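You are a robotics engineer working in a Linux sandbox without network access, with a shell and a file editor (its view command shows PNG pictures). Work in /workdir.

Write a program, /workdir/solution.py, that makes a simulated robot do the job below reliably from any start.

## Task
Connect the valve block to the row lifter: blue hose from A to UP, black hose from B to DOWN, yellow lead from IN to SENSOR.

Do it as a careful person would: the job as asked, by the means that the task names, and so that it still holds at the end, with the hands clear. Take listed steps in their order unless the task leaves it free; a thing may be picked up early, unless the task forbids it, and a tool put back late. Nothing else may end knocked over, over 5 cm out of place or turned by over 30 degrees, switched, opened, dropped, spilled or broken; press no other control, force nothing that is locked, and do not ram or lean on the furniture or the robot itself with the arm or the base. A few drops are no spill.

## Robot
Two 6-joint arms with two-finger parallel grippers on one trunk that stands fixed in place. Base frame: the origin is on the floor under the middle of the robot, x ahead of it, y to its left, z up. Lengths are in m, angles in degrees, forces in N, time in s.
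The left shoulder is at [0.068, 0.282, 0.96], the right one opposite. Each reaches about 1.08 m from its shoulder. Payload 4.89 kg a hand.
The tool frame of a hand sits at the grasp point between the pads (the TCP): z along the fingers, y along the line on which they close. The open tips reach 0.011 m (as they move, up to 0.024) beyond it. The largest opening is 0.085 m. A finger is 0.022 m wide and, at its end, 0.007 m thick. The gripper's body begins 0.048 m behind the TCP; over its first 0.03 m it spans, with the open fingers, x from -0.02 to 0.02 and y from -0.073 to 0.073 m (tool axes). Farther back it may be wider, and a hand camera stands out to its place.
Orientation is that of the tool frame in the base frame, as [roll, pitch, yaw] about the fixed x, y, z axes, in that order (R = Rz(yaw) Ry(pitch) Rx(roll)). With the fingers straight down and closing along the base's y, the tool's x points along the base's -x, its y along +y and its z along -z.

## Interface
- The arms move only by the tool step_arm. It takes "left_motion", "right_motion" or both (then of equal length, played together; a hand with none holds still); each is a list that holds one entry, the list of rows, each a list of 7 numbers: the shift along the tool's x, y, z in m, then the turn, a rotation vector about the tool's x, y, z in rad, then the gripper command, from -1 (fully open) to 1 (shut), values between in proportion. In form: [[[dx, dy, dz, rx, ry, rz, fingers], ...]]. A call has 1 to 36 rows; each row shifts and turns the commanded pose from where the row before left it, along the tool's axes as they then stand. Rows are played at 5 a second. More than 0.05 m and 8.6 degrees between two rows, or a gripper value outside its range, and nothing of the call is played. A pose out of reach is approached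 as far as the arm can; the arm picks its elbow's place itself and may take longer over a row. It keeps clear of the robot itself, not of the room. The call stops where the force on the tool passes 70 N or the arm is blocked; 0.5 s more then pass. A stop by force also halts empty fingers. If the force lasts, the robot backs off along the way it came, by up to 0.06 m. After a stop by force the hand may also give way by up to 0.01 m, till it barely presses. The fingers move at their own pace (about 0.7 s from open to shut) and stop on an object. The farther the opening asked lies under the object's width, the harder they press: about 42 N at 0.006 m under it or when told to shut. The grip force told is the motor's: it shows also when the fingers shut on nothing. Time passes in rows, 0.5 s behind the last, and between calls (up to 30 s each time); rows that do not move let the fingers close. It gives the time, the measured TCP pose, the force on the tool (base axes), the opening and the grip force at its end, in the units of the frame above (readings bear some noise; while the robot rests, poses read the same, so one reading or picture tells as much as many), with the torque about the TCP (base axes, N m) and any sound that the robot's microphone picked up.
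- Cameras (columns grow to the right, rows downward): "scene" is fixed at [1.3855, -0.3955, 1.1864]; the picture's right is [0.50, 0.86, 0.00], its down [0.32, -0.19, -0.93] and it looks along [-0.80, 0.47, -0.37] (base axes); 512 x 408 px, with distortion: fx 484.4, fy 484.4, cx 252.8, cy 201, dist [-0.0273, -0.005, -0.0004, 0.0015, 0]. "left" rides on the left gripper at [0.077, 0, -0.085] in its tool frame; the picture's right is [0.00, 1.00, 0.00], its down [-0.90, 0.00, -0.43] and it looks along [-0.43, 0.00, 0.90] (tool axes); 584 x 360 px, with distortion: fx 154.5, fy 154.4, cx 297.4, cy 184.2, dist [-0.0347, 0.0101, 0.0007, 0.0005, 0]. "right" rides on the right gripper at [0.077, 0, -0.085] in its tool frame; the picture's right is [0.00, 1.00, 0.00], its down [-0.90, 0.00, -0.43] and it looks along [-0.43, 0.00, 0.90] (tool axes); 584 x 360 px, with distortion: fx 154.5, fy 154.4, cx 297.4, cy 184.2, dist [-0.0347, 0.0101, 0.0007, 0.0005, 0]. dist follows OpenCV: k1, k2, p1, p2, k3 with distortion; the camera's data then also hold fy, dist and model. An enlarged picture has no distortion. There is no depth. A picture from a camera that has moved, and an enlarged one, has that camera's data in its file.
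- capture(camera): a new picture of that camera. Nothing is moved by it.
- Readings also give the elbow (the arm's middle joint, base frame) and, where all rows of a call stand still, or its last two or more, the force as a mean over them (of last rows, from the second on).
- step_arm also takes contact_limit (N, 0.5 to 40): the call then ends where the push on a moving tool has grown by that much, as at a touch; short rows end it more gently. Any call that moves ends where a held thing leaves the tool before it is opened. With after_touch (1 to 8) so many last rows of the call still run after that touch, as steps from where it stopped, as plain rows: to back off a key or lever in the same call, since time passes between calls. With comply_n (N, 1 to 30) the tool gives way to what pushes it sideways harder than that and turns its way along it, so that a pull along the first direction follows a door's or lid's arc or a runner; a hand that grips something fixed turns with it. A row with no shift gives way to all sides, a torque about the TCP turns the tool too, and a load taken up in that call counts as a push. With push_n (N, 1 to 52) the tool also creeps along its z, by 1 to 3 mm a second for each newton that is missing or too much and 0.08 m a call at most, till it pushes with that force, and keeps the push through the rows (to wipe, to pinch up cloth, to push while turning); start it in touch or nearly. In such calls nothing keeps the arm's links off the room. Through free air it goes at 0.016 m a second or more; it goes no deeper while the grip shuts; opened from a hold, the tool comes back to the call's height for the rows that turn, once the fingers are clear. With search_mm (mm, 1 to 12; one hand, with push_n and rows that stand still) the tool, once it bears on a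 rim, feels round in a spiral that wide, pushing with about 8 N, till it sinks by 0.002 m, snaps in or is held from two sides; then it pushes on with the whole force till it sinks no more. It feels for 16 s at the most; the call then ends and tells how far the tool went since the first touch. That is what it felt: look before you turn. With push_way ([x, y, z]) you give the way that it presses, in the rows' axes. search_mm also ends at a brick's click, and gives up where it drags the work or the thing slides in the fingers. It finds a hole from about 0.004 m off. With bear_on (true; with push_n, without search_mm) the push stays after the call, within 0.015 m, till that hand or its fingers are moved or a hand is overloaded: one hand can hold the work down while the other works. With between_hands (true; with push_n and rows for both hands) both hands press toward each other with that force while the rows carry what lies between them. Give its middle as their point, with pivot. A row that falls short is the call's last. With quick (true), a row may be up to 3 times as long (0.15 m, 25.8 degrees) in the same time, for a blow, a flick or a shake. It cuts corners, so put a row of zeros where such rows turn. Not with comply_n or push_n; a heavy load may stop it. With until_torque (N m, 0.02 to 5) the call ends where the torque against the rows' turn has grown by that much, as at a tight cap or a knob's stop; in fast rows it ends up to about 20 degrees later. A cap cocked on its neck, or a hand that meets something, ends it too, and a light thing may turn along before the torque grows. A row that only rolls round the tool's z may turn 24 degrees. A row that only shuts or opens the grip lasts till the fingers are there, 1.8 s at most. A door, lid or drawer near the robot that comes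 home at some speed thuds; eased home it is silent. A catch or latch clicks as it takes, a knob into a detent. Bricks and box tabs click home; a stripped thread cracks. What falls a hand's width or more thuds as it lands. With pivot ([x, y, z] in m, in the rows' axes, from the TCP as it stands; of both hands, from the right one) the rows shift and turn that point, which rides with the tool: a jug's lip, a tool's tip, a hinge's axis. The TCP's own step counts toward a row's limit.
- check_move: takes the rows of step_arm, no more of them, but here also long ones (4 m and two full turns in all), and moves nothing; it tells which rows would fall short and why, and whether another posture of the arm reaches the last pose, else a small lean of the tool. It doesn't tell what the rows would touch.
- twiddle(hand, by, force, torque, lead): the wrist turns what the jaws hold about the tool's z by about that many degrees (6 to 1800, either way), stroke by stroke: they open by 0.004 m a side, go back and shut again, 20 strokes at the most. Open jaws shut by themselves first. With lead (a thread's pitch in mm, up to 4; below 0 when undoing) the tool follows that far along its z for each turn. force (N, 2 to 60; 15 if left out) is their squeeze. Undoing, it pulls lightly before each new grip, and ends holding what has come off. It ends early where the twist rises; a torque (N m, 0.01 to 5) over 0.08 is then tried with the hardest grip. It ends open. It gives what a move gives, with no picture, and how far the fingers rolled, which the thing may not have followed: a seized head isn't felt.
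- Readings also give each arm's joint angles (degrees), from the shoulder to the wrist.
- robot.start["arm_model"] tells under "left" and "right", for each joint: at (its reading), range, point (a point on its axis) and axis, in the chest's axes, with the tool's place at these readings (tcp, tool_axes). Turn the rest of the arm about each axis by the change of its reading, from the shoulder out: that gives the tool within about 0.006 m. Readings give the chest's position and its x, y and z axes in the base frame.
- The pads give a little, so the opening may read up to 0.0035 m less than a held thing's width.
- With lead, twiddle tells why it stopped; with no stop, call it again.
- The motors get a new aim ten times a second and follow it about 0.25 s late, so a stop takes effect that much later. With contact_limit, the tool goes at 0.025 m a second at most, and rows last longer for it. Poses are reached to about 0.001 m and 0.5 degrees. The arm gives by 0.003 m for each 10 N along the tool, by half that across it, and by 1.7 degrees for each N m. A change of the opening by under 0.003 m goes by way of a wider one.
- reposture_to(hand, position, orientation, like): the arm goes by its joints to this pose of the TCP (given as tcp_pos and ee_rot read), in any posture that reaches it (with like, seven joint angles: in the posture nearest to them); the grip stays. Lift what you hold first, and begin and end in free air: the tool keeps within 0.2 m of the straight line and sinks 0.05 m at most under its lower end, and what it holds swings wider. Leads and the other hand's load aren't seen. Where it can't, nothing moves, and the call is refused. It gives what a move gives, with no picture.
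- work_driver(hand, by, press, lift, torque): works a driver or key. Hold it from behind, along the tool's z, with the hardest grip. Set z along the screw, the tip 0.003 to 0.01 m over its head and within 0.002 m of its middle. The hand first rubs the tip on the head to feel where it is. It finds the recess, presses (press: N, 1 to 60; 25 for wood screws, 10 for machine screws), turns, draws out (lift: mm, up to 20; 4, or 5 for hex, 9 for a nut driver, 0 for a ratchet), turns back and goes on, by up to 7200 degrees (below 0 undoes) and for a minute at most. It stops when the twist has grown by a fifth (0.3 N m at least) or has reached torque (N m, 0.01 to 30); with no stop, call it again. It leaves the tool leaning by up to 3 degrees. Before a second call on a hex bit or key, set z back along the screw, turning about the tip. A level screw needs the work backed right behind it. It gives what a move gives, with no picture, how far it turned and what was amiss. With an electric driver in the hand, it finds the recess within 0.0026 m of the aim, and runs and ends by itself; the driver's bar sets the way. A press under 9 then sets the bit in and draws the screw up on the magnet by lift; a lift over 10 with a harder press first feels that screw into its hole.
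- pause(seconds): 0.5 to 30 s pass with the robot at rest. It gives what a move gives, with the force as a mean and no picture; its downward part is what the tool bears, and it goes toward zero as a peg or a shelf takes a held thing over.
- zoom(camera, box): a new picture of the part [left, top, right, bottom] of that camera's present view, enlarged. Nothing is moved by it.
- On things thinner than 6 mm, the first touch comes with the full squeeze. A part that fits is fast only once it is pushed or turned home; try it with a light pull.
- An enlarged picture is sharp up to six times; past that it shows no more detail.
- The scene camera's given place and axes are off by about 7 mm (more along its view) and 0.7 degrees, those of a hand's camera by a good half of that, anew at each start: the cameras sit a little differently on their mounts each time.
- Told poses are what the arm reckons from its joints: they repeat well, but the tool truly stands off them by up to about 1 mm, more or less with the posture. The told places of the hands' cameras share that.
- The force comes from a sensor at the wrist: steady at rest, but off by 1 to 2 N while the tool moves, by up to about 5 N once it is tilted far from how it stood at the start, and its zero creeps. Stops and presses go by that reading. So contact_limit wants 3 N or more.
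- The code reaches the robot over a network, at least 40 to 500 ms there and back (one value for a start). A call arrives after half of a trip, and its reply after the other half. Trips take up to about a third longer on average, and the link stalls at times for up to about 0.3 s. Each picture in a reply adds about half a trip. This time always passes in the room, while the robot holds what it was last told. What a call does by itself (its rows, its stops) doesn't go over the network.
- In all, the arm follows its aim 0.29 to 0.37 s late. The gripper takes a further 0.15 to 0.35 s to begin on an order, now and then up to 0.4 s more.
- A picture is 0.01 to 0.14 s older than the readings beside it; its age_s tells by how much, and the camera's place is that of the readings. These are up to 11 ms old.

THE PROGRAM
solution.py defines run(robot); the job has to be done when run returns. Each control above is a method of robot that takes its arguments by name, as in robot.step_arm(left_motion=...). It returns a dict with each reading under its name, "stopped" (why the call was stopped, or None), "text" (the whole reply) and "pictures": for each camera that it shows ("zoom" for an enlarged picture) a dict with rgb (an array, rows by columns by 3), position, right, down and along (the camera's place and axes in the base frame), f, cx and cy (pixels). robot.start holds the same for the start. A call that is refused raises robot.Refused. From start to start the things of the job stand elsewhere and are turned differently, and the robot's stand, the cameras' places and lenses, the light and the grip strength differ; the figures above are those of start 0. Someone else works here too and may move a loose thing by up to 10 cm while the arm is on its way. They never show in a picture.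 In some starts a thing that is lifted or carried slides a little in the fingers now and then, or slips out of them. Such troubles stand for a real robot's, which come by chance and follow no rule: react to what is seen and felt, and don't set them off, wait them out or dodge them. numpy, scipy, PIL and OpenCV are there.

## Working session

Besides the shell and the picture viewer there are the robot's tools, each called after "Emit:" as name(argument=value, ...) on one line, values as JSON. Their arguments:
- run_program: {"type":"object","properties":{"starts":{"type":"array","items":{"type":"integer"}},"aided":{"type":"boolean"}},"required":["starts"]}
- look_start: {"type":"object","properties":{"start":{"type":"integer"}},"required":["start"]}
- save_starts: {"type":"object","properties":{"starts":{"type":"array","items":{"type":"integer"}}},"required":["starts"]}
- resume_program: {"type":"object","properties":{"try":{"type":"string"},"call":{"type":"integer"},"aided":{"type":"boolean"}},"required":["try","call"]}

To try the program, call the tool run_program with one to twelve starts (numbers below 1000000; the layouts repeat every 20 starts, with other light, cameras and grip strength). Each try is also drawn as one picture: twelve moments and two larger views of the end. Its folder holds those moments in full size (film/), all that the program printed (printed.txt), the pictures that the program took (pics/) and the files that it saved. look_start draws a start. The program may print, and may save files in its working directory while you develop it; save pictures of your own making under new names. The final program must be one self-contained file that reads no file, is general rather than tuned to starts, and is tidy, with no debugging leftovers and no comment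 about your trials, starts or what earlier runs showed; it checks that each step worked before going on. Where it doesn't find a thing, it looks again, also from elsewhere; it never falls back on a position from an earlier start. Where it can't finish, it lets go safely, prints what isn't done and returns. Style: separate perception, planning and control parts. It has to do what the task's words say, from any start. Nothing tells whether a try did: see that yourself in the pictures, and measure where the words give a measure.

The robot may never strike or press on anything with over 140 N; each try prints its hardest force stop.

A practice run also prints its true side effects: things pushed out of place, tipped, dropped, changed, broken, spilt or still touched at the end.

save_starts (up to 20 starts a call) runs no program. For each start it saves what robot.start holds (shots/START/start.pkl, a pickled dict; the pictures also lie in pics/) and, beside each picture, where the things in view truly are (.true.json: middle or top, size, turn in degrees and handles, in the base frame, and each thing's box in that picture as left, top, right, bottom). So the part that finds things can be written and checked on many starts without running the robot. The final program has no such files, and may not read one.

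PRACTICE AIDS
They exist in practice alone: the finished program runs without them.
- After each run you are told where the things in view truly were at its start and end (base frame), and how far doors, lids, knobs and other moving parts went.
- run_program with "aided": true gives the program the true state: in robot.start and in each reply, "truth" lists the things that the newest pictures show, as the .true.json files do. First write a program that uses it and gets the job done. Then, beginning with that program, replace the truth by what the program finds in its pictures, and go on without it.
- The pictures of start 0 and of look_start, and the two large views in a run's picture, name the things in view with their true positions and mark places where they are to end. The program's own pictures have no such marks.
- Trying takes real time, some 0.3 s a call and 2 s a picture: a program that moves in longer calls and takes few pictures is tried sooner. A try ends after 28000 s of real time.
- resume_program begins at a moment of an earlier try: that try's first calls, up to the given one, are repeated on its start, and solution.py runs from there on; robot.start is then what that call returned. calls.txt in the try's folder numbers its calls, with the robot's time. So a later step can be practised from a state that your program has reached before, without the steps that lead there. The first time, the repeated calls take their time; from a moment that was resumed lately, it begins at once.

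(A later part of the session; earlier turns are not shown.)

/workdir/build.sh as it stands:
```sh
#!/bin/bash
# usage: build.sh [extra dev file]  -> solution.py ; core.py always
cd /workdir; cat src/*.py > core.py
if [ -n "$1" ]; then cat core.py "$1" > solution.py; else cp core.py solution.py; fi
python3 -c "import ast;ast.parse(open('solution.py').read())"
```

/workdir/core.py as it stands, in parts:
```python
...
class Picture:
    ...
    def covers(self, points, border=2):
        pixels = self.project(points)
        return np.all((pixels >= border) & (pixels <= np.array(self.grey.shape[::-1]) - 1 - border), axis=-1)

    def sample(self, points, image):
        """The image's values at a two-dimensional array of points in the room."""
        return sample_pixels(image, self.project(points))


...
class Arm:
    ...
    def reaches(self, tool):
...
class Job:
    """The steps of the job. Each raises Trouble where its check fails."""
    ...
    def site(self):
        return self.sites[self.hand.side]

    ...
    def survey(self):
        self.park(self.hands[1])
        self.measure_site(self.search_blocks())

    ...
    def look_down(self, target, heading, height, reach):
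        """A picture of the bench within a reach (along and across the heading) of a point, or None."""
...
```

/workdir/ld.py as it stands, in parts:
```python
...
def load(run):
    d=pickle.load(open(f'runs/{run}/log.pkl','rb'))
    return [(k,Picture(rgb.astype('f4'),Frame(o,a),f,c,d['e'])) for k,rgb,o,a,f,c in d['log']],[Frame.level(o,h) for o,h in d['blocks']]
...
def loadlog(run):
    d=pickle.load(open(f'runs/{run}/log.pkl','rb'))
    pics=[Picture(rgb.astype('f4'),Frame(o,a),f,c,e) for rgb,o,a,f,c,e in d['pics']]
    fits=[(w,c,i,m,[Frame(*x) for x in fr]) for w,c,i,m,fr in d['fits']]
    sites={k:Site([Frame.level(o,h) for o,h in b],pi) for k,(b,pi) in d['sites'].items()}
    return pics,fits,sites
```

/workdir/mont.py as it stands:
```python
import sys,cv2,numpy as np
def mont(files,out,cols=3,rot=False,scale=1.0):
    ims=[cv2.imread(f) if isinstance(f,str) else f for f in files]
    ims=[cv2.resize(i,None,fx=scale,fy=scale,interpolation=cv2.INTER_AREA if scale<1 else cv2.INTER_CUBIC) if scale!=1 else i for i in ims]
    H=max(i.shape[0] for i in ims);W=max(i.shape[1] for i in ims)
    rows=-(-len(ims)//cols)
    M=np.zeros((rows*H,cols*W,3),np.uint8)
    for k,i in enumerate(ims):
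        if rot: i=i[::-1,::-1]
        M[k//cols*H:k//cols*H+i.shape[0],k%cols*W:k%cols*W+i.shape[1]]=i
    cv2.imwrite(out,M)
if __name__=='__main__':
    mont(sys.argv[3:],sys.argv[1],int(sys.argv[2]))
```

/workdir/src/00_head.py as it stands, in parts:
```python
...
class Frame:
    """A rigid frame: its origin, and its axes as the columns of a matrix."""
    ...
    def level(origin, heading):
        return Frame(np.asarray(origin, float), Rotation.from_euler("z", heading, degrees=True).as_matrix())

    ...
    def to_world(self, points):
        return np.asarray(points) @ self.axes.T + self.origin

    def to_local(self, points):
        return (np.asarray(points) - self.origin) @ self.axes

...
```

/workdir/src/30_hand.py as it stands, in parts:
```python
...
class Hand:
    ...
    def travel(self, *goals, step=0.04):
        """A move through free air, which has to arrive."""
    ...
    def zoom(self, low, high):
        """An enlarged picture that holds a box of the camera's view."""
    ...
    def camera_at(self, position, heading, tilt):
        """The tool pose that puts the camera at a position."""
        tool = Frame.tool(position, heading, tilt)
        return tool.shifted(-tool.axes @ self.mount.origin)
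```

View /workdir/v/a.png

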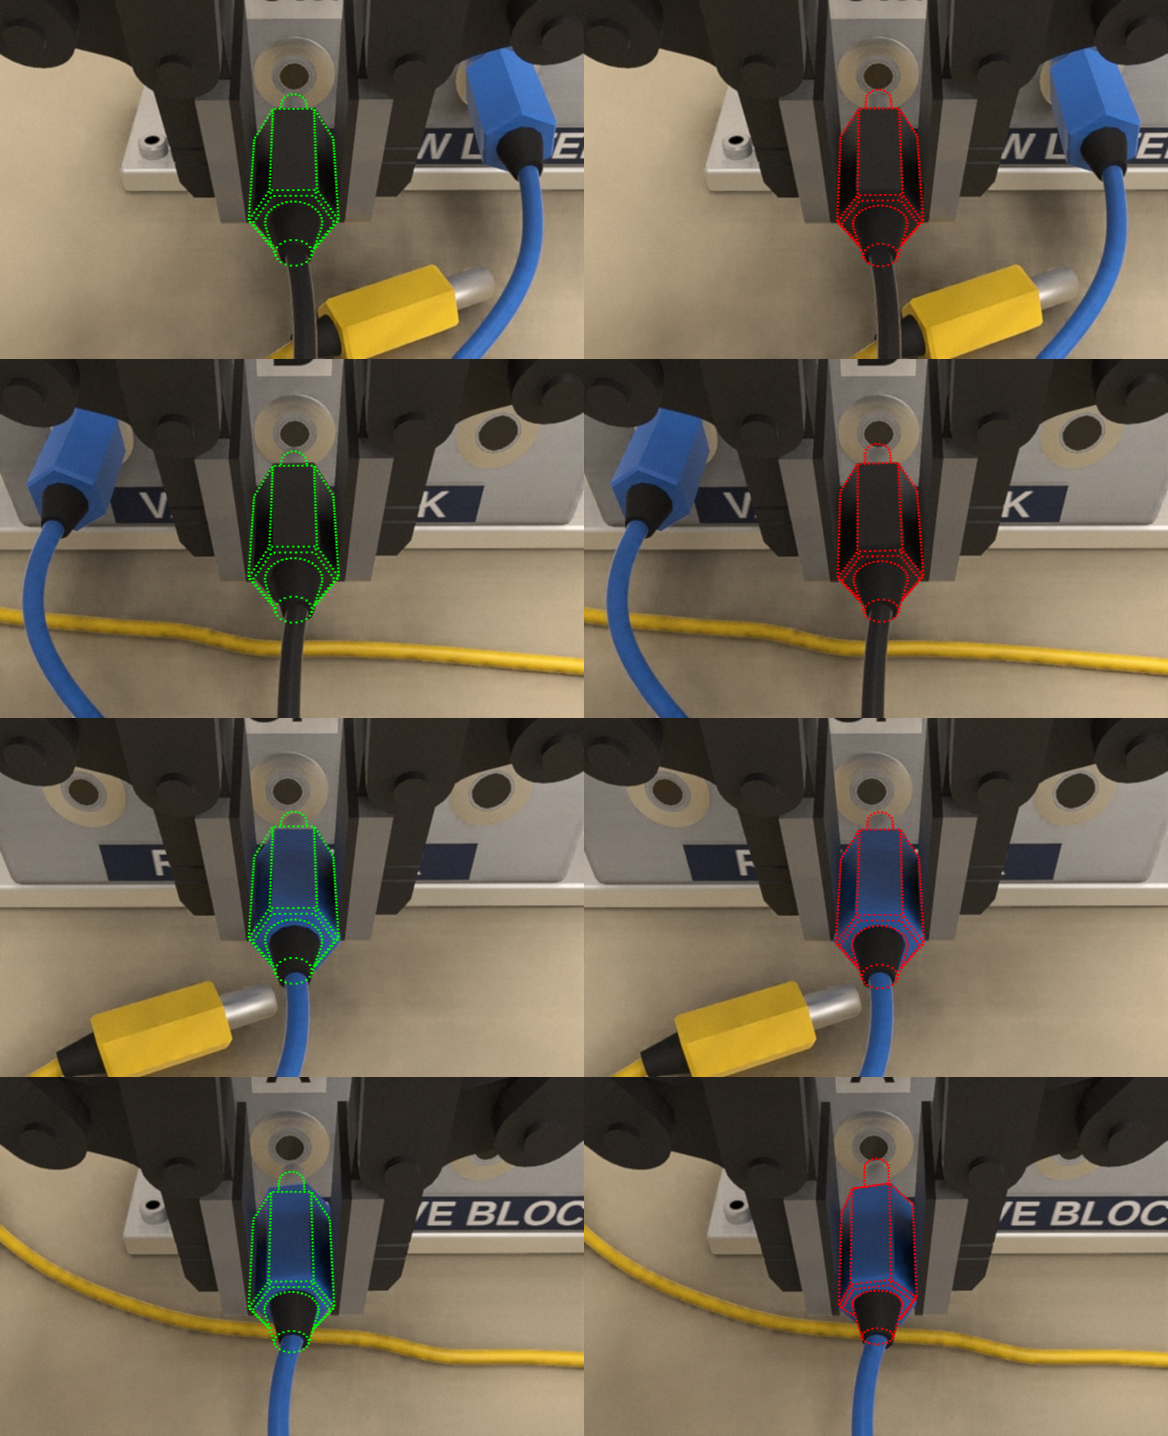

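```bash
cd /workdir; tail -1 runs/007_start4/log.txt; cat > d_map.py <<'EOF'

import pickle
def run(robot):
    job=Job(robot); job.survey(); s=job.site; pics=[]
    for depth,along in ((-0.1,0.25),(-0.1,0.0),(-0.1,-0.25)):
        p=job.look_down(s.bench.to_world([depth,along,0]),s.bench.heading,0.36,(0.2,0.3))
        if p is not None: pics.append(p)
    h=job.hand
    for y in (0.12,-0.12):
        t=h.camera_at(s.bench.to_world([-0.25,y,0.36]),s.bench.heading,25)
        if h.arm.reaches(t):
            h.travel(t); pics.append(h.zoom(np.array([60,60]),np.array([524,340])))
    pickle.dump(dict(pics=[(p.rgb.astype('u1'),p.told.origin,p.told.axes,p.focal,p.centre,p.mount_error) for p in pics],fits=[],
            sites={k:([(b.origin,b.heading) for b in s.blocks],s.port_indices) for k,s in job.sites.items()}),open('log.pkl','wb'))
EOF
./build.sh d_map.py; python3 -c "
import json
d=json.load(open('shots/4/pics/000_scene.true.json'))
for t in d['things']: print({k:v for k,v in t.items() if k!='box'})
"
```

```text
real 735
{'name': 'blue air hose', 'centre': [0.517, -0.218, 0.722], 'corners': [[0.386, -0.045, 0.727], [0.386, -0.045, 0.727], [0.685, -0.355, 0.727], [0.685, -0.355, 0.727]], 'top_z': 0.727}
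{'name': 'blue hose plug', 'centre': [0.382, -0.021, 0.727], 'size': [0.017, 0.015, 0.048], 'yaw': 10.0, 'tilt': 90, 'foot_top_z': [0.72, 0.735]}
{'name': 'blue hose plug', 'centre': [0.709, -0.36, 0.727], 'size': [0.017, 0.015, 0.048], 'yaw': -102.0, 'tilt': 90, 'foot_top_z': [0.72, 0.735]}
{'name': 'black air hose', 'centre': [0.481, -0.093, 0.722], 'corners': [[0.355, 0.084, 0.727], [0.645, -0.234, 0.727], [0.645, -0.234, 0.727], [0.355, 0.084, 0.727]], 'top_z': 0.727}
{'name': 'black hose plug', 'centre': [0.351, 0.108, 0.727], 'size': [0.017, 0.015, 0.048], 'yaw': 8.0, 'tilt': 90, 'foot_top_z': [0.72, 0.735]}
{'name': 'black hose plug', 'centre': [0.669, -0.24, 0.727], 'size': [0.017, 0.015, 0.048], 'yaw': -104.0, 'tilt': 90, 'foot_top_z': [0.72, 0.735]}
{'name': 'yellow sensor lead', 'centre': [0.56, 0.009, 0.722], 'corners': [[0.461, 0.201, 0.727], [0.702, -0.155, 0.727], [0.702, -0.155, 0.727], [0.461, 0.201, 0.727]], 'top_z': 0.727}
{'name': 'yellow lead plug', 'centre': [0.461, 0.226, 0.727], 'size': [0.017, 0.015, 0.048], 'yaw': 0.0, 'tilt': 90, 'foot_top_z': [0.72, 0.735]}
{'name': 'yellow lead plug', 'centre': [0.725, -0.164, 0.727], 'size': [0.017, 0.015, 0.048], 'yaw': -112.0, 'tilt': 90, 'foot_top_z': [0.72, 0.735]}
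{'name': 'hook-up chart', 'centre': [0.854, 0.114, 0.853], 'size': [0.42, 0.193, 0.265], 'yaw': -57.0, 'tilt': 0, 'foot_top_z': [0.72, 0.985]}
{'name': 'new cartridge', 'centre': [1.01, -0.397, 0.768], 'size': [0.028, 0.028, 0.069], 'yaw': -45.0, 'tilt': 0, 'foot_top_z': [0.734, 0.803]}
```

Emit:
run_program(starts=[0,1,2,3,4,5,6,7,8,9])

```text
start 0: the program ran to its end; ended at 47 s after 29 calls; force stops 0; side effects: none; picture: runs/008_start0/film.png
truly, at the start (base frame, m): blue air hose middle [0.767, 0.051, 0.722]; blue hose plug middle [0.533, 0.103, 0.727], turned 53.0 degrees; blue hose plug middle [1.004, 0.078, 0.727], turned -59.0 degrees; black air hose middle [0.712, -0.031, 0.723]; black hose plug middle [0.476, 0.017, 0.727], turned 57.0 degrees; black hose plug middle [0.95, 0.004, 0.727], turned -58.0 degrees; yellow sensor lead middle [0.627, -0.01, 0.722]; yellow lead plug middle [0.403, -0.026, 0.727], turned 57.0 degrees; yellow lead plug middle [0.857, 0.058, 0.727], turned -59.0 degrees; hook-up chart middle [0.651, 0.364, 0.853], turned 12.0 degrees
truly, at the end (base frame, m): blue air hose middle [0.767, 0.051, 0.722]; blue hose plug middle [0.533, 0.103, 0.727], turned 53.0 degrees; blue hose plug middle [1.004, 0.078, 0.727], turned -59.0 degrees; black air hose middle [0.712, -0.031, 0.723]; black hose plug middle [0.476, 0.017, 0.727], turned 57.0 degrees; black hose plug middle [0.95, 0.004, 0.727], turned -58.0 degrees; yellow sensor lead middle [0.627, -0.01, 0.722]; yellow lead plug middle [0.403, -0.026, 0.727], turned 57.0 degrees; yellow lead plug middle [0.857, 0.058, 0.727], turned -59.0 degrees

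start 1: the program ran to its end; ended at 48 s after 30 calls; force stops 0; side effects: none; picture: runs/008_start1/film.png
truly, at the start (base frame, m): blue air hose middle [0.508, -0.085, 0.722]; blue hose plug middle [0.407, 0.132, 0.727], turned 1.0 degrees; blue hose plug middle [0.675, -0.257, 0.727], turned -111.0 degrees; black air hose middle [0.58, 0.002, 0.722]; black hose plug middle [0.449, 0.202, 0.727], turned 9.0 degrees; black hose plug middle [0.77, -0.143, 0.727], turned -103.0 degrees; yellow sensor lead middle [0.644, -0.087, 0.723]; yellow lead plug middle [0.507, 0.109, 0.728], turned 11.0 degrees; yellow lead plug middle [0.836, -0.229, 0.727], turned -102.0 degrees; hook-up chart middle [0.806, 0.247, 0.853], turned -27.0 degrees
truly, at the end (base frame, m): blue air hose middle [0.508, -0.085, 0.722]; blue hose plug middle [0.407, 0.132, 0.727], turned 1.0 degrees; blue hose plug middle [0.675, -0.257, 0.727], turned -111.0 degrees; black air hose middle [0.58, 0.002, 0.722]; black hose plug middle [0.449, 0.202, 0.727], turned 9.0 degrees; black hose plug middle [0.77, -0.143, 0.727], turned -103.0 degrees; yellow sensor lead middle [0.644, -0.087, 0.723]; yellow lead plug middle [0.507, 0.109, 0.728], turned 11.0 degrees; yellow lead plug middle [0.836, -0.229, 0.727], turned -102.0 degrees

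start 2: the program ran to its end; ended at 45 s after 30 calls; force stops 0; side effects: none; picture: runs/008_start2/film.png
truly, at the start (base frame, m): blue air hose middle [0.771, -0.108, 0.722]; blue hose plug middle [0.629, 0.084, 0.727], turned 12.0 degrees; blue hose plug middle [0.969, -0.243, 0.727], turned -100.0 degrees; black air hose middle [0.619, 0.074, 0.723]; black hose plug middle [0.51, 0.289, 0.727], turned 4.0 degrees; black hose plug middle [0.798, -0.084, 0.727], turned -108.0 degrees; yellow sensor lead middle [0.643, -0.032, 0.723]; yellow lead plug middle [0.489, 0.151, 0.727], turned 16.0 degrees; yellow lead plug middle [0.848, -0.156, 0.728], turned -97.0 degrees; hook-up chart middle [0.875, 0.272, 0.853], turned -48.0 degrees
truly, at the end (base frame, m): blue air hose middle [0.771, -0.108, 0.722]; blue hose plug middle [0.629, 0.084, 0.727], turned 12.0 degrees; blue hose plug middle [0.969, -0.243, 0.727], turned -100.0 degrees; black air hose middle [0.619, 0.074, 0.723]; black hose plug middle [0.51, 0.289, 0.727], turned 4.0 degrees; black hose plug middle [0.798, -0.084, 0.727], turned -108.0 degrees; yellow sensor lead middle [0.643, -0.032, 0.723]; yellow lead plug middle [0.489, 0.151, 0.727], turned 16.0 degrees; yellow lead plug middle [0.848, -0.156, 0.728], turned -97.0 degrees

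start 3: the program ran to its end; ended at 49 s after 30 calls; force stops 0; side effects: none; picture: runs/008_start3/film.png
truly, at the start (base frame, m): blue air hose middle [0.743, -0.069, 0.722]; blue hose plug middle [0.588, 0.113, 0.727], turned 16.0 degrees; blue hose plug middle [0.95, -0.19, 0.727], turned -96.0 degrees; black air hose middle [0.594, 0.032, 0.723]; black hose plug middle [0.444, 0.22, 0.727], turned 17.0 degrees; black hose plug middle [0.796, -0.095, 0.727], turned -98.0 degrees; yellow sensor lead middle [0.637, -0.016, 0.724]; yellow lead plug middle [0.513, 0.182, 0.727], turned 2.0 degrees; yellow lead plug middle [0.827, -0.166, 0.727], turned -109.0 degrees; hook-up chart middle [0.891, 0.253, 0.853], turned -29.0 degrees
truly, at the end (base frame, m): blue air hose middle [0.743, -0.069, 0.722]; blue hose plug middle [0.588, 0.113, 0.727], turned 16.0 degrees; blue hose plug middle [0.95, -0.19, 0.727], turned -96.0 degrees; black air hose middle [0.594, 0.032, 0.723]; black hose plug middle [0.444, 0.22, 0.727], turned 17.0 degrees; black hose plug middle [0.796, -0.095, 0.727], turned -98.0 degrees; yellow sensor lead middle [0.637, -0.016, 0.724]; yellow lead plug middle [0.513, 0.182, 0.727], turned 2.0 degrees; yellow lead plug middle [0.827, -0.166, 0.727], turned -109.0 degrees

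start 4: the program ran to its end; ended at 53 s after 30 calls; force stops 0; side effects: none; picture: runs/008_start4/film.png
truly, at the start (base frame, m): blue air hose middle [0.517, -0.218, 0.722]; blue hose plug middle [0.382, -0.021, 0.727], turned 10.0 degrees; blue hose plug middle [0.709, -0.36, 0.727], turned -102.0 degrees; black air hose middle [0.481, -0.093, 0.722]; black hose plug middle [0.351, 0.108, 0.727], turned 8.0 degrees; black hose plug middle [0.669, -0.24, 0.727], turned -104.0 degrees; yellow sensor lead middle [0.56, 0.009, 0.722]; yellow lead plug middle [0.461, 0.226, 0.727], turned 0.0 degrees; yellow lead plug middle [0.725, -0.164, 0.727], turned -112.0 degrees; hook-up chart middle [0.854, 0.114, 0.853], turned -57.0 degrees; new cartridge middle [1.01, -0.397, 0.768], turned -45.0 degrees
truly, at the end (base frame, m): blue air hose middle [0.517, -0.218, 0.722]; blue hose plug middle [0.382, -0.021, 0.727], turned 10.0 degrees; blue hose plug middle [0.709, -0.36, 0.727], turned -102.0 degrees; black air hose middle [0.481, -0.093, 0.722]; black hose plug middle [0.351, 0.108, 0.727], turned 8.0 degrees; black hose plug middle [0.669, -0.24, 0.727], turned -104.0 degrees; yellow sensor lead middle [0.56, 0.009, 0.722]; yellow lead plug middle [0.461, 0.226, 0.727], turned 0.0 degrees; yellow lead plug middle [0.725, -0.164, 0.727], turned -112.0 degrees

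start 5: the program ran to its end; ended at 52 s after 30 calls; force stops 0; side effects: none; picture: runs/008_start5/film.png
truly, at the start (base frame, m): blue air hose middle [0.47, -0.161, 0.722]; blue hose plug middle [0.347, 0.044, 0.727], turned 6.0 degrees; blue hose plug middle [0.653, -0.315, 0.727], turned -106.0 degrees; black air hose middle [0.565, -0.136, 0.722]; black hose plug middle [0.427, 0.059, 0.727], turned 11.0 degrees; black hose plug middle [0.759, -0.276, 0.727], turned -101.0 degrees; yellow sensor lead middle [0.543, -0.048, 0.722]; yellow lead plug middle [0.409, 0.15, 0.727], turned 7.0 degrees; yellow lead plug middle [0.721, -0.204, 0.727], turned -105.0 degrees; hook-up chart middle [0.843, 0.21, 0.853], turned -44.0 degrees
truly, at the end (base frame, m): blue air hose middle [0.47, -0.161, 0.722]; blue hose plug middle [0.347, 0.044, 0.727], turned 6.0 degrees; blue hose plug middle [0.653, -0.315, 0.727], turned -106.0 degrees; black air hose middle [0.565, -0.136, 0.722]; black hose plug middle [0.427, 0.059, 0.727], turned 11.0 degrees; black hose plug middle [0.759, -0.276, 0.727], turned -101.0 degrees; yellow sensor lead middle [0.543, -0.048, 0.722]; yellow lead plug middle [0.409, 0.15, 0.727], turned 7.0 degrees; yellow lead plug middle [0.721, -0.204, 0.727], turned -105.0 degrees

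start 6: the program ran to its end; ended at 48 s after 30 calls; force stops 0; side effects: none; picture: runs/008_start6/film.png
truly, at the start (base frame, m): blue air hose middle [0.55, -0.107, 0.722]; blue hose plug middle [0.42, 0.094, 0.727], turned 9.0 degrees; blue hose plug middle [0.739, -0.254, 0.727], turned -103.0 degrees; black air hose middle [0.602, -0.052, 0.722]; black hose plug middle [0.465, 0.144, 0.727], turned 10.0 degrees; black hose plug middle [0.795, -0.193, 0.727], turned -102.0 degrees; yellow sensor lead middle [0.661, -0.015, 0.722]; yellow lead plug middle [0.515, 0.175, 0.727], turned 13.0 degrees; yellow lead plug middle [0.861, -0.146, 0.727], turned -99.0 degrees
truly, at the end (base frame, m): blue air hose middle [0.55, -0.107, 0.722]; blue hose plug middle [0.42, 0.094, 0.727], turned 9.0 degrees; blue hose plug middle [0.739, -0.254, 0.727], turned -103.0 degrees; black air hose middle [0.602, -0.052, 0.722]; black hose plug middle [0.465, 0.144, 0.727], turned 10.0 degrees; black hose plug middle [0.795, -0.193, 0.727], turned -102.0 degrees; yellow sensor lead middle [0.661, -0.015, 0.722]; yellow lead plug middle [0.515, 0.175, 0.727], turned 13.0 degrees; yellow lead plug middle [0.861, -0.146, 0.727], turned -99.0 degrees

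start 7: the program ran to its end; ended at 46 s after 30 calls; force stops 0; side effects: none; picture: runs/008_start7/film.png
truly, at the start (base frame, m): blue air hose middle [0.549, -0.089, 0.722]; blue hose plug middle [0.43, 0.119, 0.727], turned 5.0 degrees; blue hose plug middle [0.729, -0.246, 0.727], turned -107.0 degrees; black air hose middle [0.628, -0.07, 0.723]; black hose plug middle [0.512, 0.127, 0.728], turned -6.0 degrees; black hose plug middle [0.828, -0.203, 0.727], turned -104.0 degrees; yellow sensor lead middle [0.581, 0.012, 0.722]; yellow lead plug middle [0.44, 0.203, 0.727], turned 10.0 degrees; yellow lead plug middle [0.777, -0.129, 0.727], turned -104.0 degrees
truly, at the end (base frame, m): blue air hose middle [0.549, -0.089, 0.722]; blue hose plug middle [0.43, 0.119, 0.727], turned 5.0 degrees; blue hose plug middle [0.729, -0.246, 0.727], turned -107.0 degrees; black air hose middle [0.628, -0.07, 0.723]; black hose plug middle [0.512, 0.127, 0.728], turned -6.0 degrees; black hose plug middle [0.828, -0.203, 0.727], turned -104.0 degrees; yellow sensor lead middle [0.581, 0.012, 0.722]; yellow lead plug middle [0.44, 0.203, 0.727], turned 10.0 degrees; yellow lead plug middle [0.777, -0.129, 0.727], turned -104.0 degrees

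start 8: the program ran to its end; ended at 46 s after 30 calls; force stops 0; side effects: none; picture: runs/008_start8/film.png
truly, at the start (base frame, m): blue air hose middle [0.592, 0.042, 0.725]; blue hose plug middle [0.456, 0.242, 0.727], turned 10.0 degrees; blue hose plug middle [0.787, -0.095, 0.727], turned -102.0 degrees; black air hose middle [0.612, -0.074, 0.722]; black hose plug middle [0.486, 0.13, 0.727], turned 7.0 degrees; black hose plug middle [0.797, -0.225, 0.727], turned -105.0 degrees; yellow sensor lead middle [0.676, -0.035, 0.722]; yellow lead plug middle [0.546, 0.166, 0.727], turned 8.0 degrees; yellow lead plug middle [0.864, -0.183, 0.727], turned -104.0 degrees; hook-up chart middle [0.914, 0.161, 0.853], turned -59.0 degrees
truly, at the end (base frame, m): blue air hose middle [0.592, 0.042, 0.725]; blue hose plug middle [0.456, 0.242, 0.727], turned 10.0 degrees; blue hose plug middle [0.787, -0.095, 0.727], turned -102.0 degrees; black air hose middle [0.612, -0.074, 0.722]; black hose plug middle [0.486, 0.13, 0.727], turned 7.0 degrees; black hose plug middle [0.797, -0.225, 0.727], turned -105.0 degrees; yellow sensor lead middle [0.676, -0.035, 0.722]; yellow lead plug middle [0.546, 0.166, 0.727], turned 8.0 degrees; yellow lead plug middle [0.864, -0.183, 0.727], turned -104.0 degrees; hook-up chart middle [0.914, 0.161, 0.853], turned -59.0 degrees

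start 9: the program ran to its end; ended at 60 s after 30 calls; force stops 0; side effects: none; picture: runs/008_start9/film.png
truly, at the start (base frame, m): blue air hose middle [0.568, -0.032, 0.723]; blue hose plug middle [0.412, 0.149, 0.727], turned 16.0 degrees; blue hose plug middle [0.775, -0.153, 0.728], turned -96.0 degrees; black air hose middle [0.728, -0.111, 0.726]; black hose plug middle [0.571, 0.074, 0.727], turned 18.0 degrees; black hose plug middle [0.938, -0.222, 0.727], turned -95.0 degrees; yellow sensor lead middle [0.645, -0.059, 0.722]; yellow lead plug middle [0.502, 0.133, 0.727], turned 12.0 degrees; yellow lead plug middle [0.842, -0.194, 0.727], turned -100.0 degrees; hook-up chart middle [0.806, 0.264, 0.853], turned -32.0 degrees
truly, at the end (base frame, m): blue air hose middle [0.568, -0.032, 0.723]; blue hose plug middle [0.412, 0.149, 0.727], turned 16.0 degrees; blue hose plug middle [0.775, -0.153, 0.728], turned -96.0 degrees; black air hose middle [0.728, -0.111, 0.726]; black hose plug middle [0.571, 0.074, 0.727], turned 18.0 degrees; black hose plug middle [0.938, -0.222, 0.727], turned -95.0 degrees; yellow sensor lead middle [0.645, -0.059, 0.722]; yellow lead plug middle [0.502, 0.133, 0.727], turned 12.0 degrees; yellow lead plug middle [0.842, -0.194, 0.727], turned -100.0 degrees
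```

Emit:
run_program(starts=[10,11,12,13,14,15,16,17,18,19])

```text
start 10: the program ran to its end; ended at 47 s after 30 calls; force stops 0; side effects: none; picture: runs/009_start10/film.png
truly, at the start (base frame, m): blue air hose middle [0.58, -0.124, 0.722]; blue hose plug middle [0.458, 0.082, 0.727], turned 6.0 degrees; blue hose plug middle [0.763, -0.278, 0.727], turned -106.0 degrees; black air hose middle [0.573, 0.047, 0.722]; black hose plug middle [0.491, 0.272, 0.727], turned -4.0 degrees; black hose plug middle [0.727, -0.136, 0.727], turned -115.0 degrees; yellow sensor lead middle [0.68, -0.047, 0.722]; yellow lead plug middle [0.548, 0.155, 0.727], turned 11.0 degrees; yellow lead plug middle [0.866, -0.195, 0.727], turned -103.0 degrees; hook-up chart middle [0.824, 0.233, 0.853], turned -53.0 degrees
truly, at the end (base frame, m): blue air hose middle [0.58, -0.124, 0.722]; blue hose plug middle [0.458, 0.082, 0.727], turned 6.0 degrees; blue hose plug middle [0.763, -0.278, 0.727], turned -106.0 degrees; black air hose middle [0.573, 0.047, 0.722]; black hose plug middle [0.491, 0.272, 0.727], turned -4.0 degrees; black hose plug middle [0.727, -0.136, 0.727], turned -115.0 degrees; yellow sensor lead middle [0.68, -0.047, 0.722]; yellow lead plug middle [0.548, 0.155, 0.727], turned 11.0 degrees; yellow lead plug middle [0.866, -0.195, 0.727], turned -103.0 degrees

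start 11: the program ran to its end; ended at 46 s after 30 calls; force stops 0; side effects: none; picture: runs/009_start11/film.png
truly, at the start (base frame, m): blue air hose middle [0.568, -0.077, 0.722]; blue hose plug middle [0.472, 0.142, 0.727], turned 3.0 degrees; blue hose plug middle [0.714, -0.257, 0.727], turned -109.0 degrees; black air hose middle [0.533, -0.088, 0.723]; black hose plug middle [0.365, 0.084, 0.727], turned 27.0 degrees; black hose plug middle [0.743, -0.151, 0.727], turned -63.0 degrees; yellow sensor lead middle [0.62, -0.085, 0.723]; yellow lead plug middle [0.437, 0.056, 0.727], turned 22.0 degrees; yellow lead plug middle [0.823, -0.207, 0.727], turned -104.0 degrees; hook-up chart middle [0.927, 0.198, 0.853], turned -47.0 degrees
truly, at the end (base frame, m): blue air hose middle [0.568, -0.077, 0.722]; blue hose plug middle [0.472, 0.142, 0.727], turned 3.0 degrees; blue hose plug middle [0.714, -0.257, 0.727], turned -109.0 degrees; black air hose middle [0.533, -0.088, 0.723]; black hose plug middle [0.365, 0.084, 0.727], turned 27.0 degrees; black hose plug middle [0.743, -0.151, 0.727], turned -63.0 degrees; yellow sensor lead middle [0.62, -0.085, 0.723]; yellow lead plug middle [0.437, 0.056, 0.727], turned 22.0 degrees; yellow lead plug middle [0.823, -0.207, 0.727], turned -104.0 degrees

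start 12: the program ran to its end; ended at 52 s after 29 calls; force stops 0; side effects: none; picture: runs/009_start12/film.png
truly, at the start (base frame, m): blue air hose middle [0.686, -0.104, 0.723]; blue hose plug middle [0.588, 0.115, 0.727], turned 1.0 degrees; blue hose plug middle [0.847, -0.271, 0.727], turned -103.0 degrees; black air hose middle [0.637, -0.077, 0.722]; black hose plug middle [0.496, 0.123, 0.727], turned 26.0 degrees; black hose plug middle [0.817, -0.206, 0.727], turned -84.0 degrees; yellow sensor lead middle [0.568, -0.035, 0.724]; yellow lead plug middle [0.389, 0.128, 0.727], turned 29.0 degrees; yellow lead plug middle [0.787, -0.12, 0.728], turned -82.0 degrees; hook-up chart middle [0.872, 0.231, 0.853], turned -35.0 degrees
truly, at the end (base frame, m): blue air hose middle [0.686, -0.104, 0.723]; blue hose plug middle [0.588, 0.115, 0.727], turned 1.0 degrees; blue hose plug middle [0.847, -0.271, 0.727], turned -103.0 degrees; black air hose middle [0.637, -0.077, 0.722]; black hose plug middle [0.496, 0.123, 0.727], turned 26.0 degrees; black hose plug middle [0.817, -0.206, 0.727], turned -84.0 degrees; yellow sensor lead middle [0.568, -0.035, 0.724]; yellow lead plug middle [0.389, 0.128, 0.727], turned 29.0 degrees; yellow lead plug middle [0.787, -0.12, 0.728], turned -82.0 degrees

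start 13: the program ran to its end; ended at 53 s after 30 calls; force stops 0; side effects: none; picture: runs/009_start13/film.png
truly, at the start (base frame, m): blue air hose middle [0.5, -0.056, 0.722]; blue hose plug middle [0.369, 0.144, 0.727], turned 9.0 degrees; blue hose plug middle [0.69, -0.201, 0.727], turned -103.0 degrees; black air hose middle [0.585, -0.046, 0.722]; black hose plug middle [0.45, 0.151, 0.727], turned 10.0 degrees; black hose plug middle [0.778, -0.188, 0.727], turned -102.0 degrees; yellow sensor lead middle [0.691, -0.071, 0.722]; yellow lead plug middle [0.549, 0.122, 0.727], turned 12.0 degrees; yellow lead plug middle [0.888, -0.206, 0.727], turned -100.0 degrees; hook-up chart middle [0.9, 0.263, 0.853], turned -50.0 degrees
truly, at the end (base frame, m): blue air hose middle [0.5, -0.056, 0.722]; blue hose plug middle [0.369, 0.144, 0.727], turned 9.0 degrees; blue hose plug middle [0.69, -0.201, 0.727], turned -103.0 degrees; black air hose middle [0.585, -0.046, 0.722]; black hose plug middle [0.45, 0.151, 0.727], turned 10.0 degrees; black hose plug middle [0.778, -0.188, 0.727], turned -102.0 degrees; yellow sensor lead middle [0.691, -0.071, 0.722]; yellow lead plug middle [0.549, 0.122, 0.727], turned 12.0 degrees; yellow lead plug middle [0.888, -0.206, 0.727], turned -100.0 degrees

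start 14: the program ran to its end; ended at 47 s after 30 calls; force stops 0; side effects: none; picture: runs/009_start14/film.png
truly, at the start (base frame, m): blue air hose middle [0.655, -0.091, 0.723]; blue hose plug middle [0.534, 0.109, 0.727], turned 3.0 degrees; blue hose plug middle [0.839, -0.244, 0.727], turned -108.0 degrees; black air hose middle [0.531, -0.002, 0.722]; black hose plug middle [0.431, 0.216, 0.727], turned 0.0 degrees; black hose plug middle [0.695, -0.175, 0.727], turned -112.0 degrees; yellow sensor lead middle [0.609, -0.044, 0.724]; yellow lead plug middle [0.469, 0.147, 0.727], turned 11.0 degrees; yellow lead plug middle [0.803, -0.181, 0.727], turned -99.0 degrees; hook-up chart middle [0.808, 0.194, 0.853], turned -41.0 degrees
truly, at the end (base frame, m): blue air hose middle [0.655, -0.091, 0.723]; blue hose plug middle [0.534, 0.109, 0.727], turned 3.0 degrees; blue hose plug middle [0.839, -0.244, 0.727], turned -108.0 degrees; black air hose middle [0.531, -0.002, 0.722]; black hose plug middle [0.431, 0.216, 0.727], turned 0.0 degrees; black hose plug middle [0.695, -0.175, 0.727], turned -112.0 degrees; yellow sensor lead middle [0.609, -0.044, 0.724]; yellow lead plug middle [0.469, 0.147, 0.727], turned 11.0 degrees; yellow lead plug middle [0.803, -0.181, 0.727], turned -99.0 degrees; hook-up chart middle [0.808, 0.194, 0.853], turned -41.0 degrees

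start 15: the program ran to its end; ended at 53 s after 30 calls; force stops 0; side effects: none; picture: runs/009_start15/film.png
truly, at the start (base frame, m): blue air hose middle [0.544, -0.107, 0.722]; blue hose plug middle [0.41, 0.092, 0.727], turned 9.0 degrees; blue hose plug middle [0.735, -0.251, 0.727], turned -103.0 degrees; black air hose middle [0.723, -0.087, 0.722]; black hose plug middle [0.585, 0.109, 0.727], turned 11.0 degrees; black hose plug middle [0.917, -0.226, 0.727], turned -101.0 degrees; yellow sensor lead middle [0.557, 0.016, 0.722]; yellow lead plug middle [0.434, 0.221, 0.727], turned 7.0 degrees; yellow lead plug middle [0.741, -0.137, 0.727], turned -105.0 degrees; hook-up chart middle [0.839, 0.228, 0.853], turned -57.0 degrees
truly, at the end (base frame, m): blue air hose middle [0.544, -0.107, 0.722]; blue hose plug middle [0.41, 0.092, 0.727], turned 9.0 degrees; blue hose plug middle [0.735, -0.251, 0.727], turned -103.0 degrees; black air hose middle [0.723, -0.087, 0.722]; black hose plug middle [0.585, 0.109, 0.727], turned 11.0 degrees; black hose plug middle [0.917, -0.226, 0.727], turned -101.0 degrees; yellow sensor lead middle [0.557, 0.016, 0.722]; yellow lead plug middle [0.434, 0.221, 0.727], turned 7.0 degrees; yellow lead plug middle [0.741, -0.137, 0.727], turned -105.0 degrees

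start 16: the program ran to its end; ended at 47 s after 30 calls; force stops 0; side effects: none; picture: runs/009_start16/film.png
truly, at the start (base frame, m): blue air hose middle [0.531, -0.103, 0.722]; blue hose plug middle [0.391, 0.092, 0.727], turned 11.0 degrees; blue hose plug middle [0.727, -0.24, 0.727], turned -101.0 degrees; black air hose middle [0.574, -0.035, 0.722]; black hose plug middle [0.445, 0.167, 0.727], turned 8.0 degrees; black hose plug middle [0.761, -0.183, 0.727], turned -104.0 degrees; yellow sensor lead middle [0.648, -0.01, 0.722]; yellow lead plug middle [0.52, 0.192, 0.727], turned 8.0 degrees; yellow lead plug middle [0.836, -0.158, 0.727], turned -104.0 degrees; hook-up chart middle [0.83, 0.26, 0.853], turned -62.0 degrees
truly, at the end (base frame, m): blue air hose middle [0.531, -0.103, 0.722]; blue hose plug middle [0.391, 0.092, 0.727], turned 11.0 degrees; blue hose plug middle [0.727, -0.24, 0.727], turned -101.0 degrees; black air hose middle [0.574, -0.035, 0.722]; black hose plug middle [0.445, 0.167, 0.727], turned 8.0 degrees; black hose plug middle [0.761, -0.183, 0.727], turned -104.0 degrees; yellow sensor lead middle [0.648, -0.01, 0.722]; yellow lead plug middle [0.52, 0.192, 0.727], turned 8.0 degrees; yellow lead plug middle [0.836, -0.158, 0.727], turned -104.0 degrees

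start 17: the program ran to its end; ended at 51 s after 30 calls; force stops 0; side effects: none; picture: runs/009_start17/film.png
truly, at the start (base frame, m): blue air hose middle [0.52, -0.052, 0.722]; blue hose plug middle [0.389, 0.149, 0.727], turned 9.0 degrees; blue hose plug middle [0.709, -0.198, 0.727], turned -103.0 degrees; black air hose middle [0.646, -0.075, 0.722]; black hose plug middle [0.487, 0.104, 0.727], turned 17.0 degrees; black hose plug middle [0.854, -0.192, 0.727], turned -95.0 degrees; yellow sensor lead middle [0.615, 0.009, 0.722]; yellow lead plug middle [0.46, 0.189, 0.727], turned 12.0 degrees; yellow lead plug middle [0.799, -0.14, 0.727], turned -100.0 degrees; hook-up chart middle [0.876, 0.199, 0.853], turned -36.0 degrees
truly, at the end (base frame, m): blue air hose middle [0.52, -0.052, 0.722]; blue hose plug middle [0.389, 0.149, 0.727], turned 9.0 degrees; blue hose plug middle [0.709, -0.198, 0.727], turned -103.0 degrees; black air hose middle [0.646, -0.075, 0.722]; black hose plug middle [0.487, 0.104, 0.727], turned 17.0 degrees; black hose plug middle [0.854, -0.192, 0.727], turned -95.0 degrees; yellow sensor lead middle [0.615, 0.009, 0.722]; yellow lead plug middle [0.46, 0.189, 0.727], turned 12.0 degrees; yellow lead plug middle [0.799, -0.14, 0.727], turned -100.0 degrees; hook-up chart middle [0.876, 0.199, 0.853], turned -36.0 degrees

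start 18: the program ran to its end; ended at 56 s after 30 calls; force stops 0; side effects: none; picture: runs/009_start18/film.png
truly, at the start (base frame, m): blue air hose middle [0.475, -0.106, 0.722]; blue hose plug middle [0.344, 0.094, 0.727], turned 9.0 degrees; blue hose plug middle [0.665, -0.252, 0.727], turned -103.0 degrees; black air hose middle [0.544, -0.073, 0.722]; black hose plug middle [0.403, 0.121, 0.727], turned 12.0 degrees; black hose plug middle [0.74, -0.21, 0.727], turned -100.0 degrees; yellow sensor lead middle [0.624, -0.055, 0.722]; yellow lead plug middle [0.492, 0.145, 0.727], turned 9.0 degrees; yellow lead plug middle [0.813, -0.201, 0.727], turned -103.0 degrees; hook-up chart middle [0.87, 0.144, 0.853], turned -39.0 degrees
truly, at the end (base frame, m): blue air hose middle [0.475, -0.106, 0.722]; blue hose plug middle [0.344, 0.094, 0.727], turned 9.0 degrees; blue hose plug middle [0.665, -0.252, 0.727], turned -103.0 degrees; black air hose middle [0.544, -0.073, 0.722]; black hose plug middle [0.403, 0.121, 0.727], turned 12.0 degrees; black hose plug middle [0.74, -0.21, 0.727], turned -100.0 degrees; yellow sensor lead middle [0.624, -0.055, 0.722]; yellow lead plug middle [0.492, 0.145, 0.727], turned 9.0 degrees; yellow lead plug middle [0.813, -0.201, 0.727], turned -103.0 degrees; hook-up chart middle [0.87, 0.144, 0.853], turned -39.0 degrees

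start 19: the program ran to its end; ended at 46 s after 30 calls; force stops 0; side effects: none; picture: runs/009_start19/film.png
truly, at the start (base frame, m): blue air hose middle [0.562, 0.005, 0.723]; blue hose plug middle [0.383, 0.163, 0.727], turned 24.0 degrees; blue hose plug middle [0.783, -0.075, 0.728], turned -80.0 degrees; black air hose middle [0.597, -0.086, 0.723]; black hose plug middle [0.451, 0.102, 0.728], turned 13.0 degrees; black hose plug middle [0.798, -0.216, 0.727], turned -98.0 degrees; yellow sensor lead middle [0.694, -0.059, 0.722]; yellow lead plug middle [0.544, 0.126, 0.727], turned 15.0 degrees; yellow lead plug middle [0.896, -0.187, 0.727], turned -98.0 degrees; hook-up chart middle [0.848, 0.257, 0.853], turned -48.0 degrees
truly, at the end (base frame, m): blue air hose middle [0.562, 0.005, 0.723]; blue hose plug middle [0.383, 0.163, 0.727], turned 24.0 degrees; blue hose plug middle [0.783, -0.075, 0.728], turned -80.0 degrees; black air hose middle [0.597, -0.086, 0.723]; black hose plug middle [0.451, 0.102, 0.728], turned 13.0 degrees; black hose plug middle [0.798, -0.216, 0.727], turned -98.0 degrees; yellow sensor lead middle [0.694, -0.059, 0.722]; yellow lead plug middle [0.544, 0.126, 0.727], turned 15.0 degrees; yellow lead plug middle [0.896, -0.187, 0.727], turned -98.0 degrees
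```

```bash
cd /workdir; cat > t2.py <<'EOF'
from ld import *
import json
def runname(s): return f'{"008" if s<10 else "009"}_start{s}'
def ortho(pics,site,step=0.0014,h=0.004):
    xs=np.arange(0.2,-0.3,-step); ys=np.arange(0.48,-0.48,-step)
    P=site.bench.to_world(np.stack(np.broadcast_arrays(xs[:,None],ys[None,:],h),-1))
    best=np.full(P.shape[:2],9.0); out=np.zeros(P.shape,'f4')
    for p in pics:
        d=np.linalg.norm(P[...,:2]-p.camera.origin[:2],axis=-1)+9*~p.covers(P)
        m=d<best; out[m]=p.sample(P,p.rgb)[m]; best[m]=d[m]
    return np.ascontiguousarray(out[...,::-1].astype('u1'))
def px(site,P,step=0.0014):
    l=site.bench.to_local(P); return (int((0.48-l[1])/step),int((0.2-l[0])/step))
if __name__=='__main__':
  ims=[]
  for s in range(20):
    pics,_,sites=loadlog(runname(s)); site=sites['right']
    im=ortho(pics[:3],site)
    T={}
    for c in ['scene','left','right']:
        for t in json.load(open(f'shots/{s}/pics/000_{c}.true.json'))['things']: T[t['name']+str(t['centre'])]=t
    line=f'{s:2d} bench {np.round(site.bench.origin,3)} {site.bench.heading:.0f} '
    for t in T.values():
        l=site.bench.to_local(t['centre'])
        if 'chart' in t['name']:
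            F=Frame.level(t['centre'],t['yaw']); sx,sy,_=t['size']
            cs=[F.to_world([a*sx/2,b*sy/2,0]) for a,b in((-1,-1),(1,-1),(1,1),(-1,1))]
            cv2.polylines(im,[np.array([px(site,c) for c in cs])],True,(0,0,255),1)
            line+=f'chart {np.round(l[:2],3)} {t["yaw"]+90-site.bench.heading:.0f} '
        if 'cartridge' in t['name']: line+=f'cart {np.round(l[:2],2)} '
    for t in T.values():
        l=site.bench.to_local(t['centre'])
        if 'plug' in t['name']: line+=f'{t["name"][:3]}({l[0]*1000:.0f},{l[1]*1000:.0f}) '
    for n,p in site.ports.items():
        cv2.circle(im,px(site,p.origin),3,(0,255,0),-1)
    cv2.putText(im,str(s),(10,30),0,1,(0,0,255),2)
    print(line); ims.append(im)
  mont(ims[:10],'v/a.png',2); mont(ims[10:],'v/b.png',2)
EOF
python3 t2.py
```

```text
 0 bench [0.694 0.146 0.719] 90 chart [0.218 0.043] 12 blu(-43,161) blu(-68,-310) bla(-129,218) bla(-142,-256) yel(-172,291) yel(-88,-163) 
 1 bench [0.7   0.    0.719] 45 chart [0.249 0.099] 18 blu(-114,301) blu(-200,-164) bla(-34,320) bla(-53,-151) yel(-59,214) yel(-67,-258) 
 2 bench [0.737 0.037 0.721] 45 chart [0.264 0.069] -3 blu(-43,110) blu(-34,-362) bla(17,339) bla(-42,-129) yel(-95,256) yel(-58,-215) 
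 3 bench [0.736 0.037 0.72 ] 45 chart [0.263 0.043] 16 blu(-50,159) blu(-10,-312) bla(-76,336) bla(-51,-135) yel(-54,261) yel(-80,-207) 
 4 bench [ 0.666 -0.036  0.72 ] 45 chart [ 0.239 -0.027] -12 cart [-0.01 -0.5 ] blu(-190,211) blu(-199,-260) bla(-121,324) bla(-142,-147) yel(40,330) yel(-49,-133) 
 5 bench [ 0.668 -0.034  0.72 ] 45 chart [0.297 0.049] 1 blu(-172,282) blu(-208,-188) bla(-104,236) bla(-106,-236) yel(-53,313) yel(-82,-158) 
 6 bench [0.702 0.071 0.72 ] 45 blu(-184,214) blu(-201,-257) bla(-117,218) bla(-119,-253) yel(-59,205) yel(-39,-266) 
 7 bench [0.739 0.035 0.72 ] 45 blu(-159,278) blu(-206,-192) bla(-95,225) bla(-105,-232) yel(-92,330) yel(-89,-143) 
 8 bench [0.737 0.037 0.72 ] 45 chart [ 0.213 -0.037] -14 blu(-54,344) blu(-58,-128) bla(-112,244) bla(-143,-227) yel(-44,227) yel(-66,-245) 
 9 bench [0.7   0.001 0.719] 45 chart [0.261 0.111] 13 blu(-98,309) blu(-56,-162) bla(-39,143) bla(10,-326) yel(-46,234) yel(-38,-238) 
10 bench [0.737 0.038 0.72 ] 45 chart [0.199 0.076] -8 blu(-166,228) blu(-205,-242) bla(-9,339) bla(-130,-117) yel(-51,216) yel(-73,-256) 
11 bench [ 0.736 -0.035  0.72 ] 45 chart [0.3   0.029] -2 blu(-61,312) blu(-173,-142) bla(-178,346) bla(-77,-87) yel(-147,276) yel(-60,-183) 
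12 bench [0.736 0.036 0.719] 45 chart [0.234 0.041] 10 blu(-48,161) blu(-139,-295) bla(-107,232) bla(-114,-228) yel(-179,311) yel(-74,-146) 
13 bench [0.737 0.038 0.721] 45 chart [0.274 0.045] -5 blu(-187,334) blu(-202,-137) bla(-124,282) bla(-130,-189) yel(-74,192) yel(-65,-280) 
14 bench [0.667 0.036 0.72 ] 45 chart [0.212 0.011] 4 blu(-42,145) blu(-78,-320) bla(-38,294) bla(-130,-169) yel(-61,218) yel(-58,-250) 
15 bench [0.736 0.036 0.72 ] 45 chart [0.209 0.062] -12 blu(-190,271) blu(-205,-201) bla(-55,159) bla(-59,-313) yel(-81,345) yel(-119,-125) 
16 bench [0.736 0.037 0.719] 45 chart [0.224 0.093] -17 blu(-207,281) blu(-201,-191) bla(-116,297) bla(-137,-174) yel(-45,262) yel(-66,-209) 
17 bench [0.702 0.072 0.719] 45 chart [ 0.212 -0.034] 9 blu(-167,276) blu(-187,-196) bla(-130,175) bla(-80,-294) yel(-88,254) yel(-82,-219) 
18 bench [0.666 0.036 0.72 ] 45 chart [ 0.22  -0.068] 6 blu(-186,270) blu(-205,-202) bla(-125,247) bla(-122,-226) yel(-45,201) yel(-65,-271) 
19 bench [0.738 0.035 0.721] 45 chart [0.235 0.079] -3 blu(-160,342) blu(-46,-110) bla(-155,250) bla(-135,-220) yel(-73,202) yel(-46,-269) 
```

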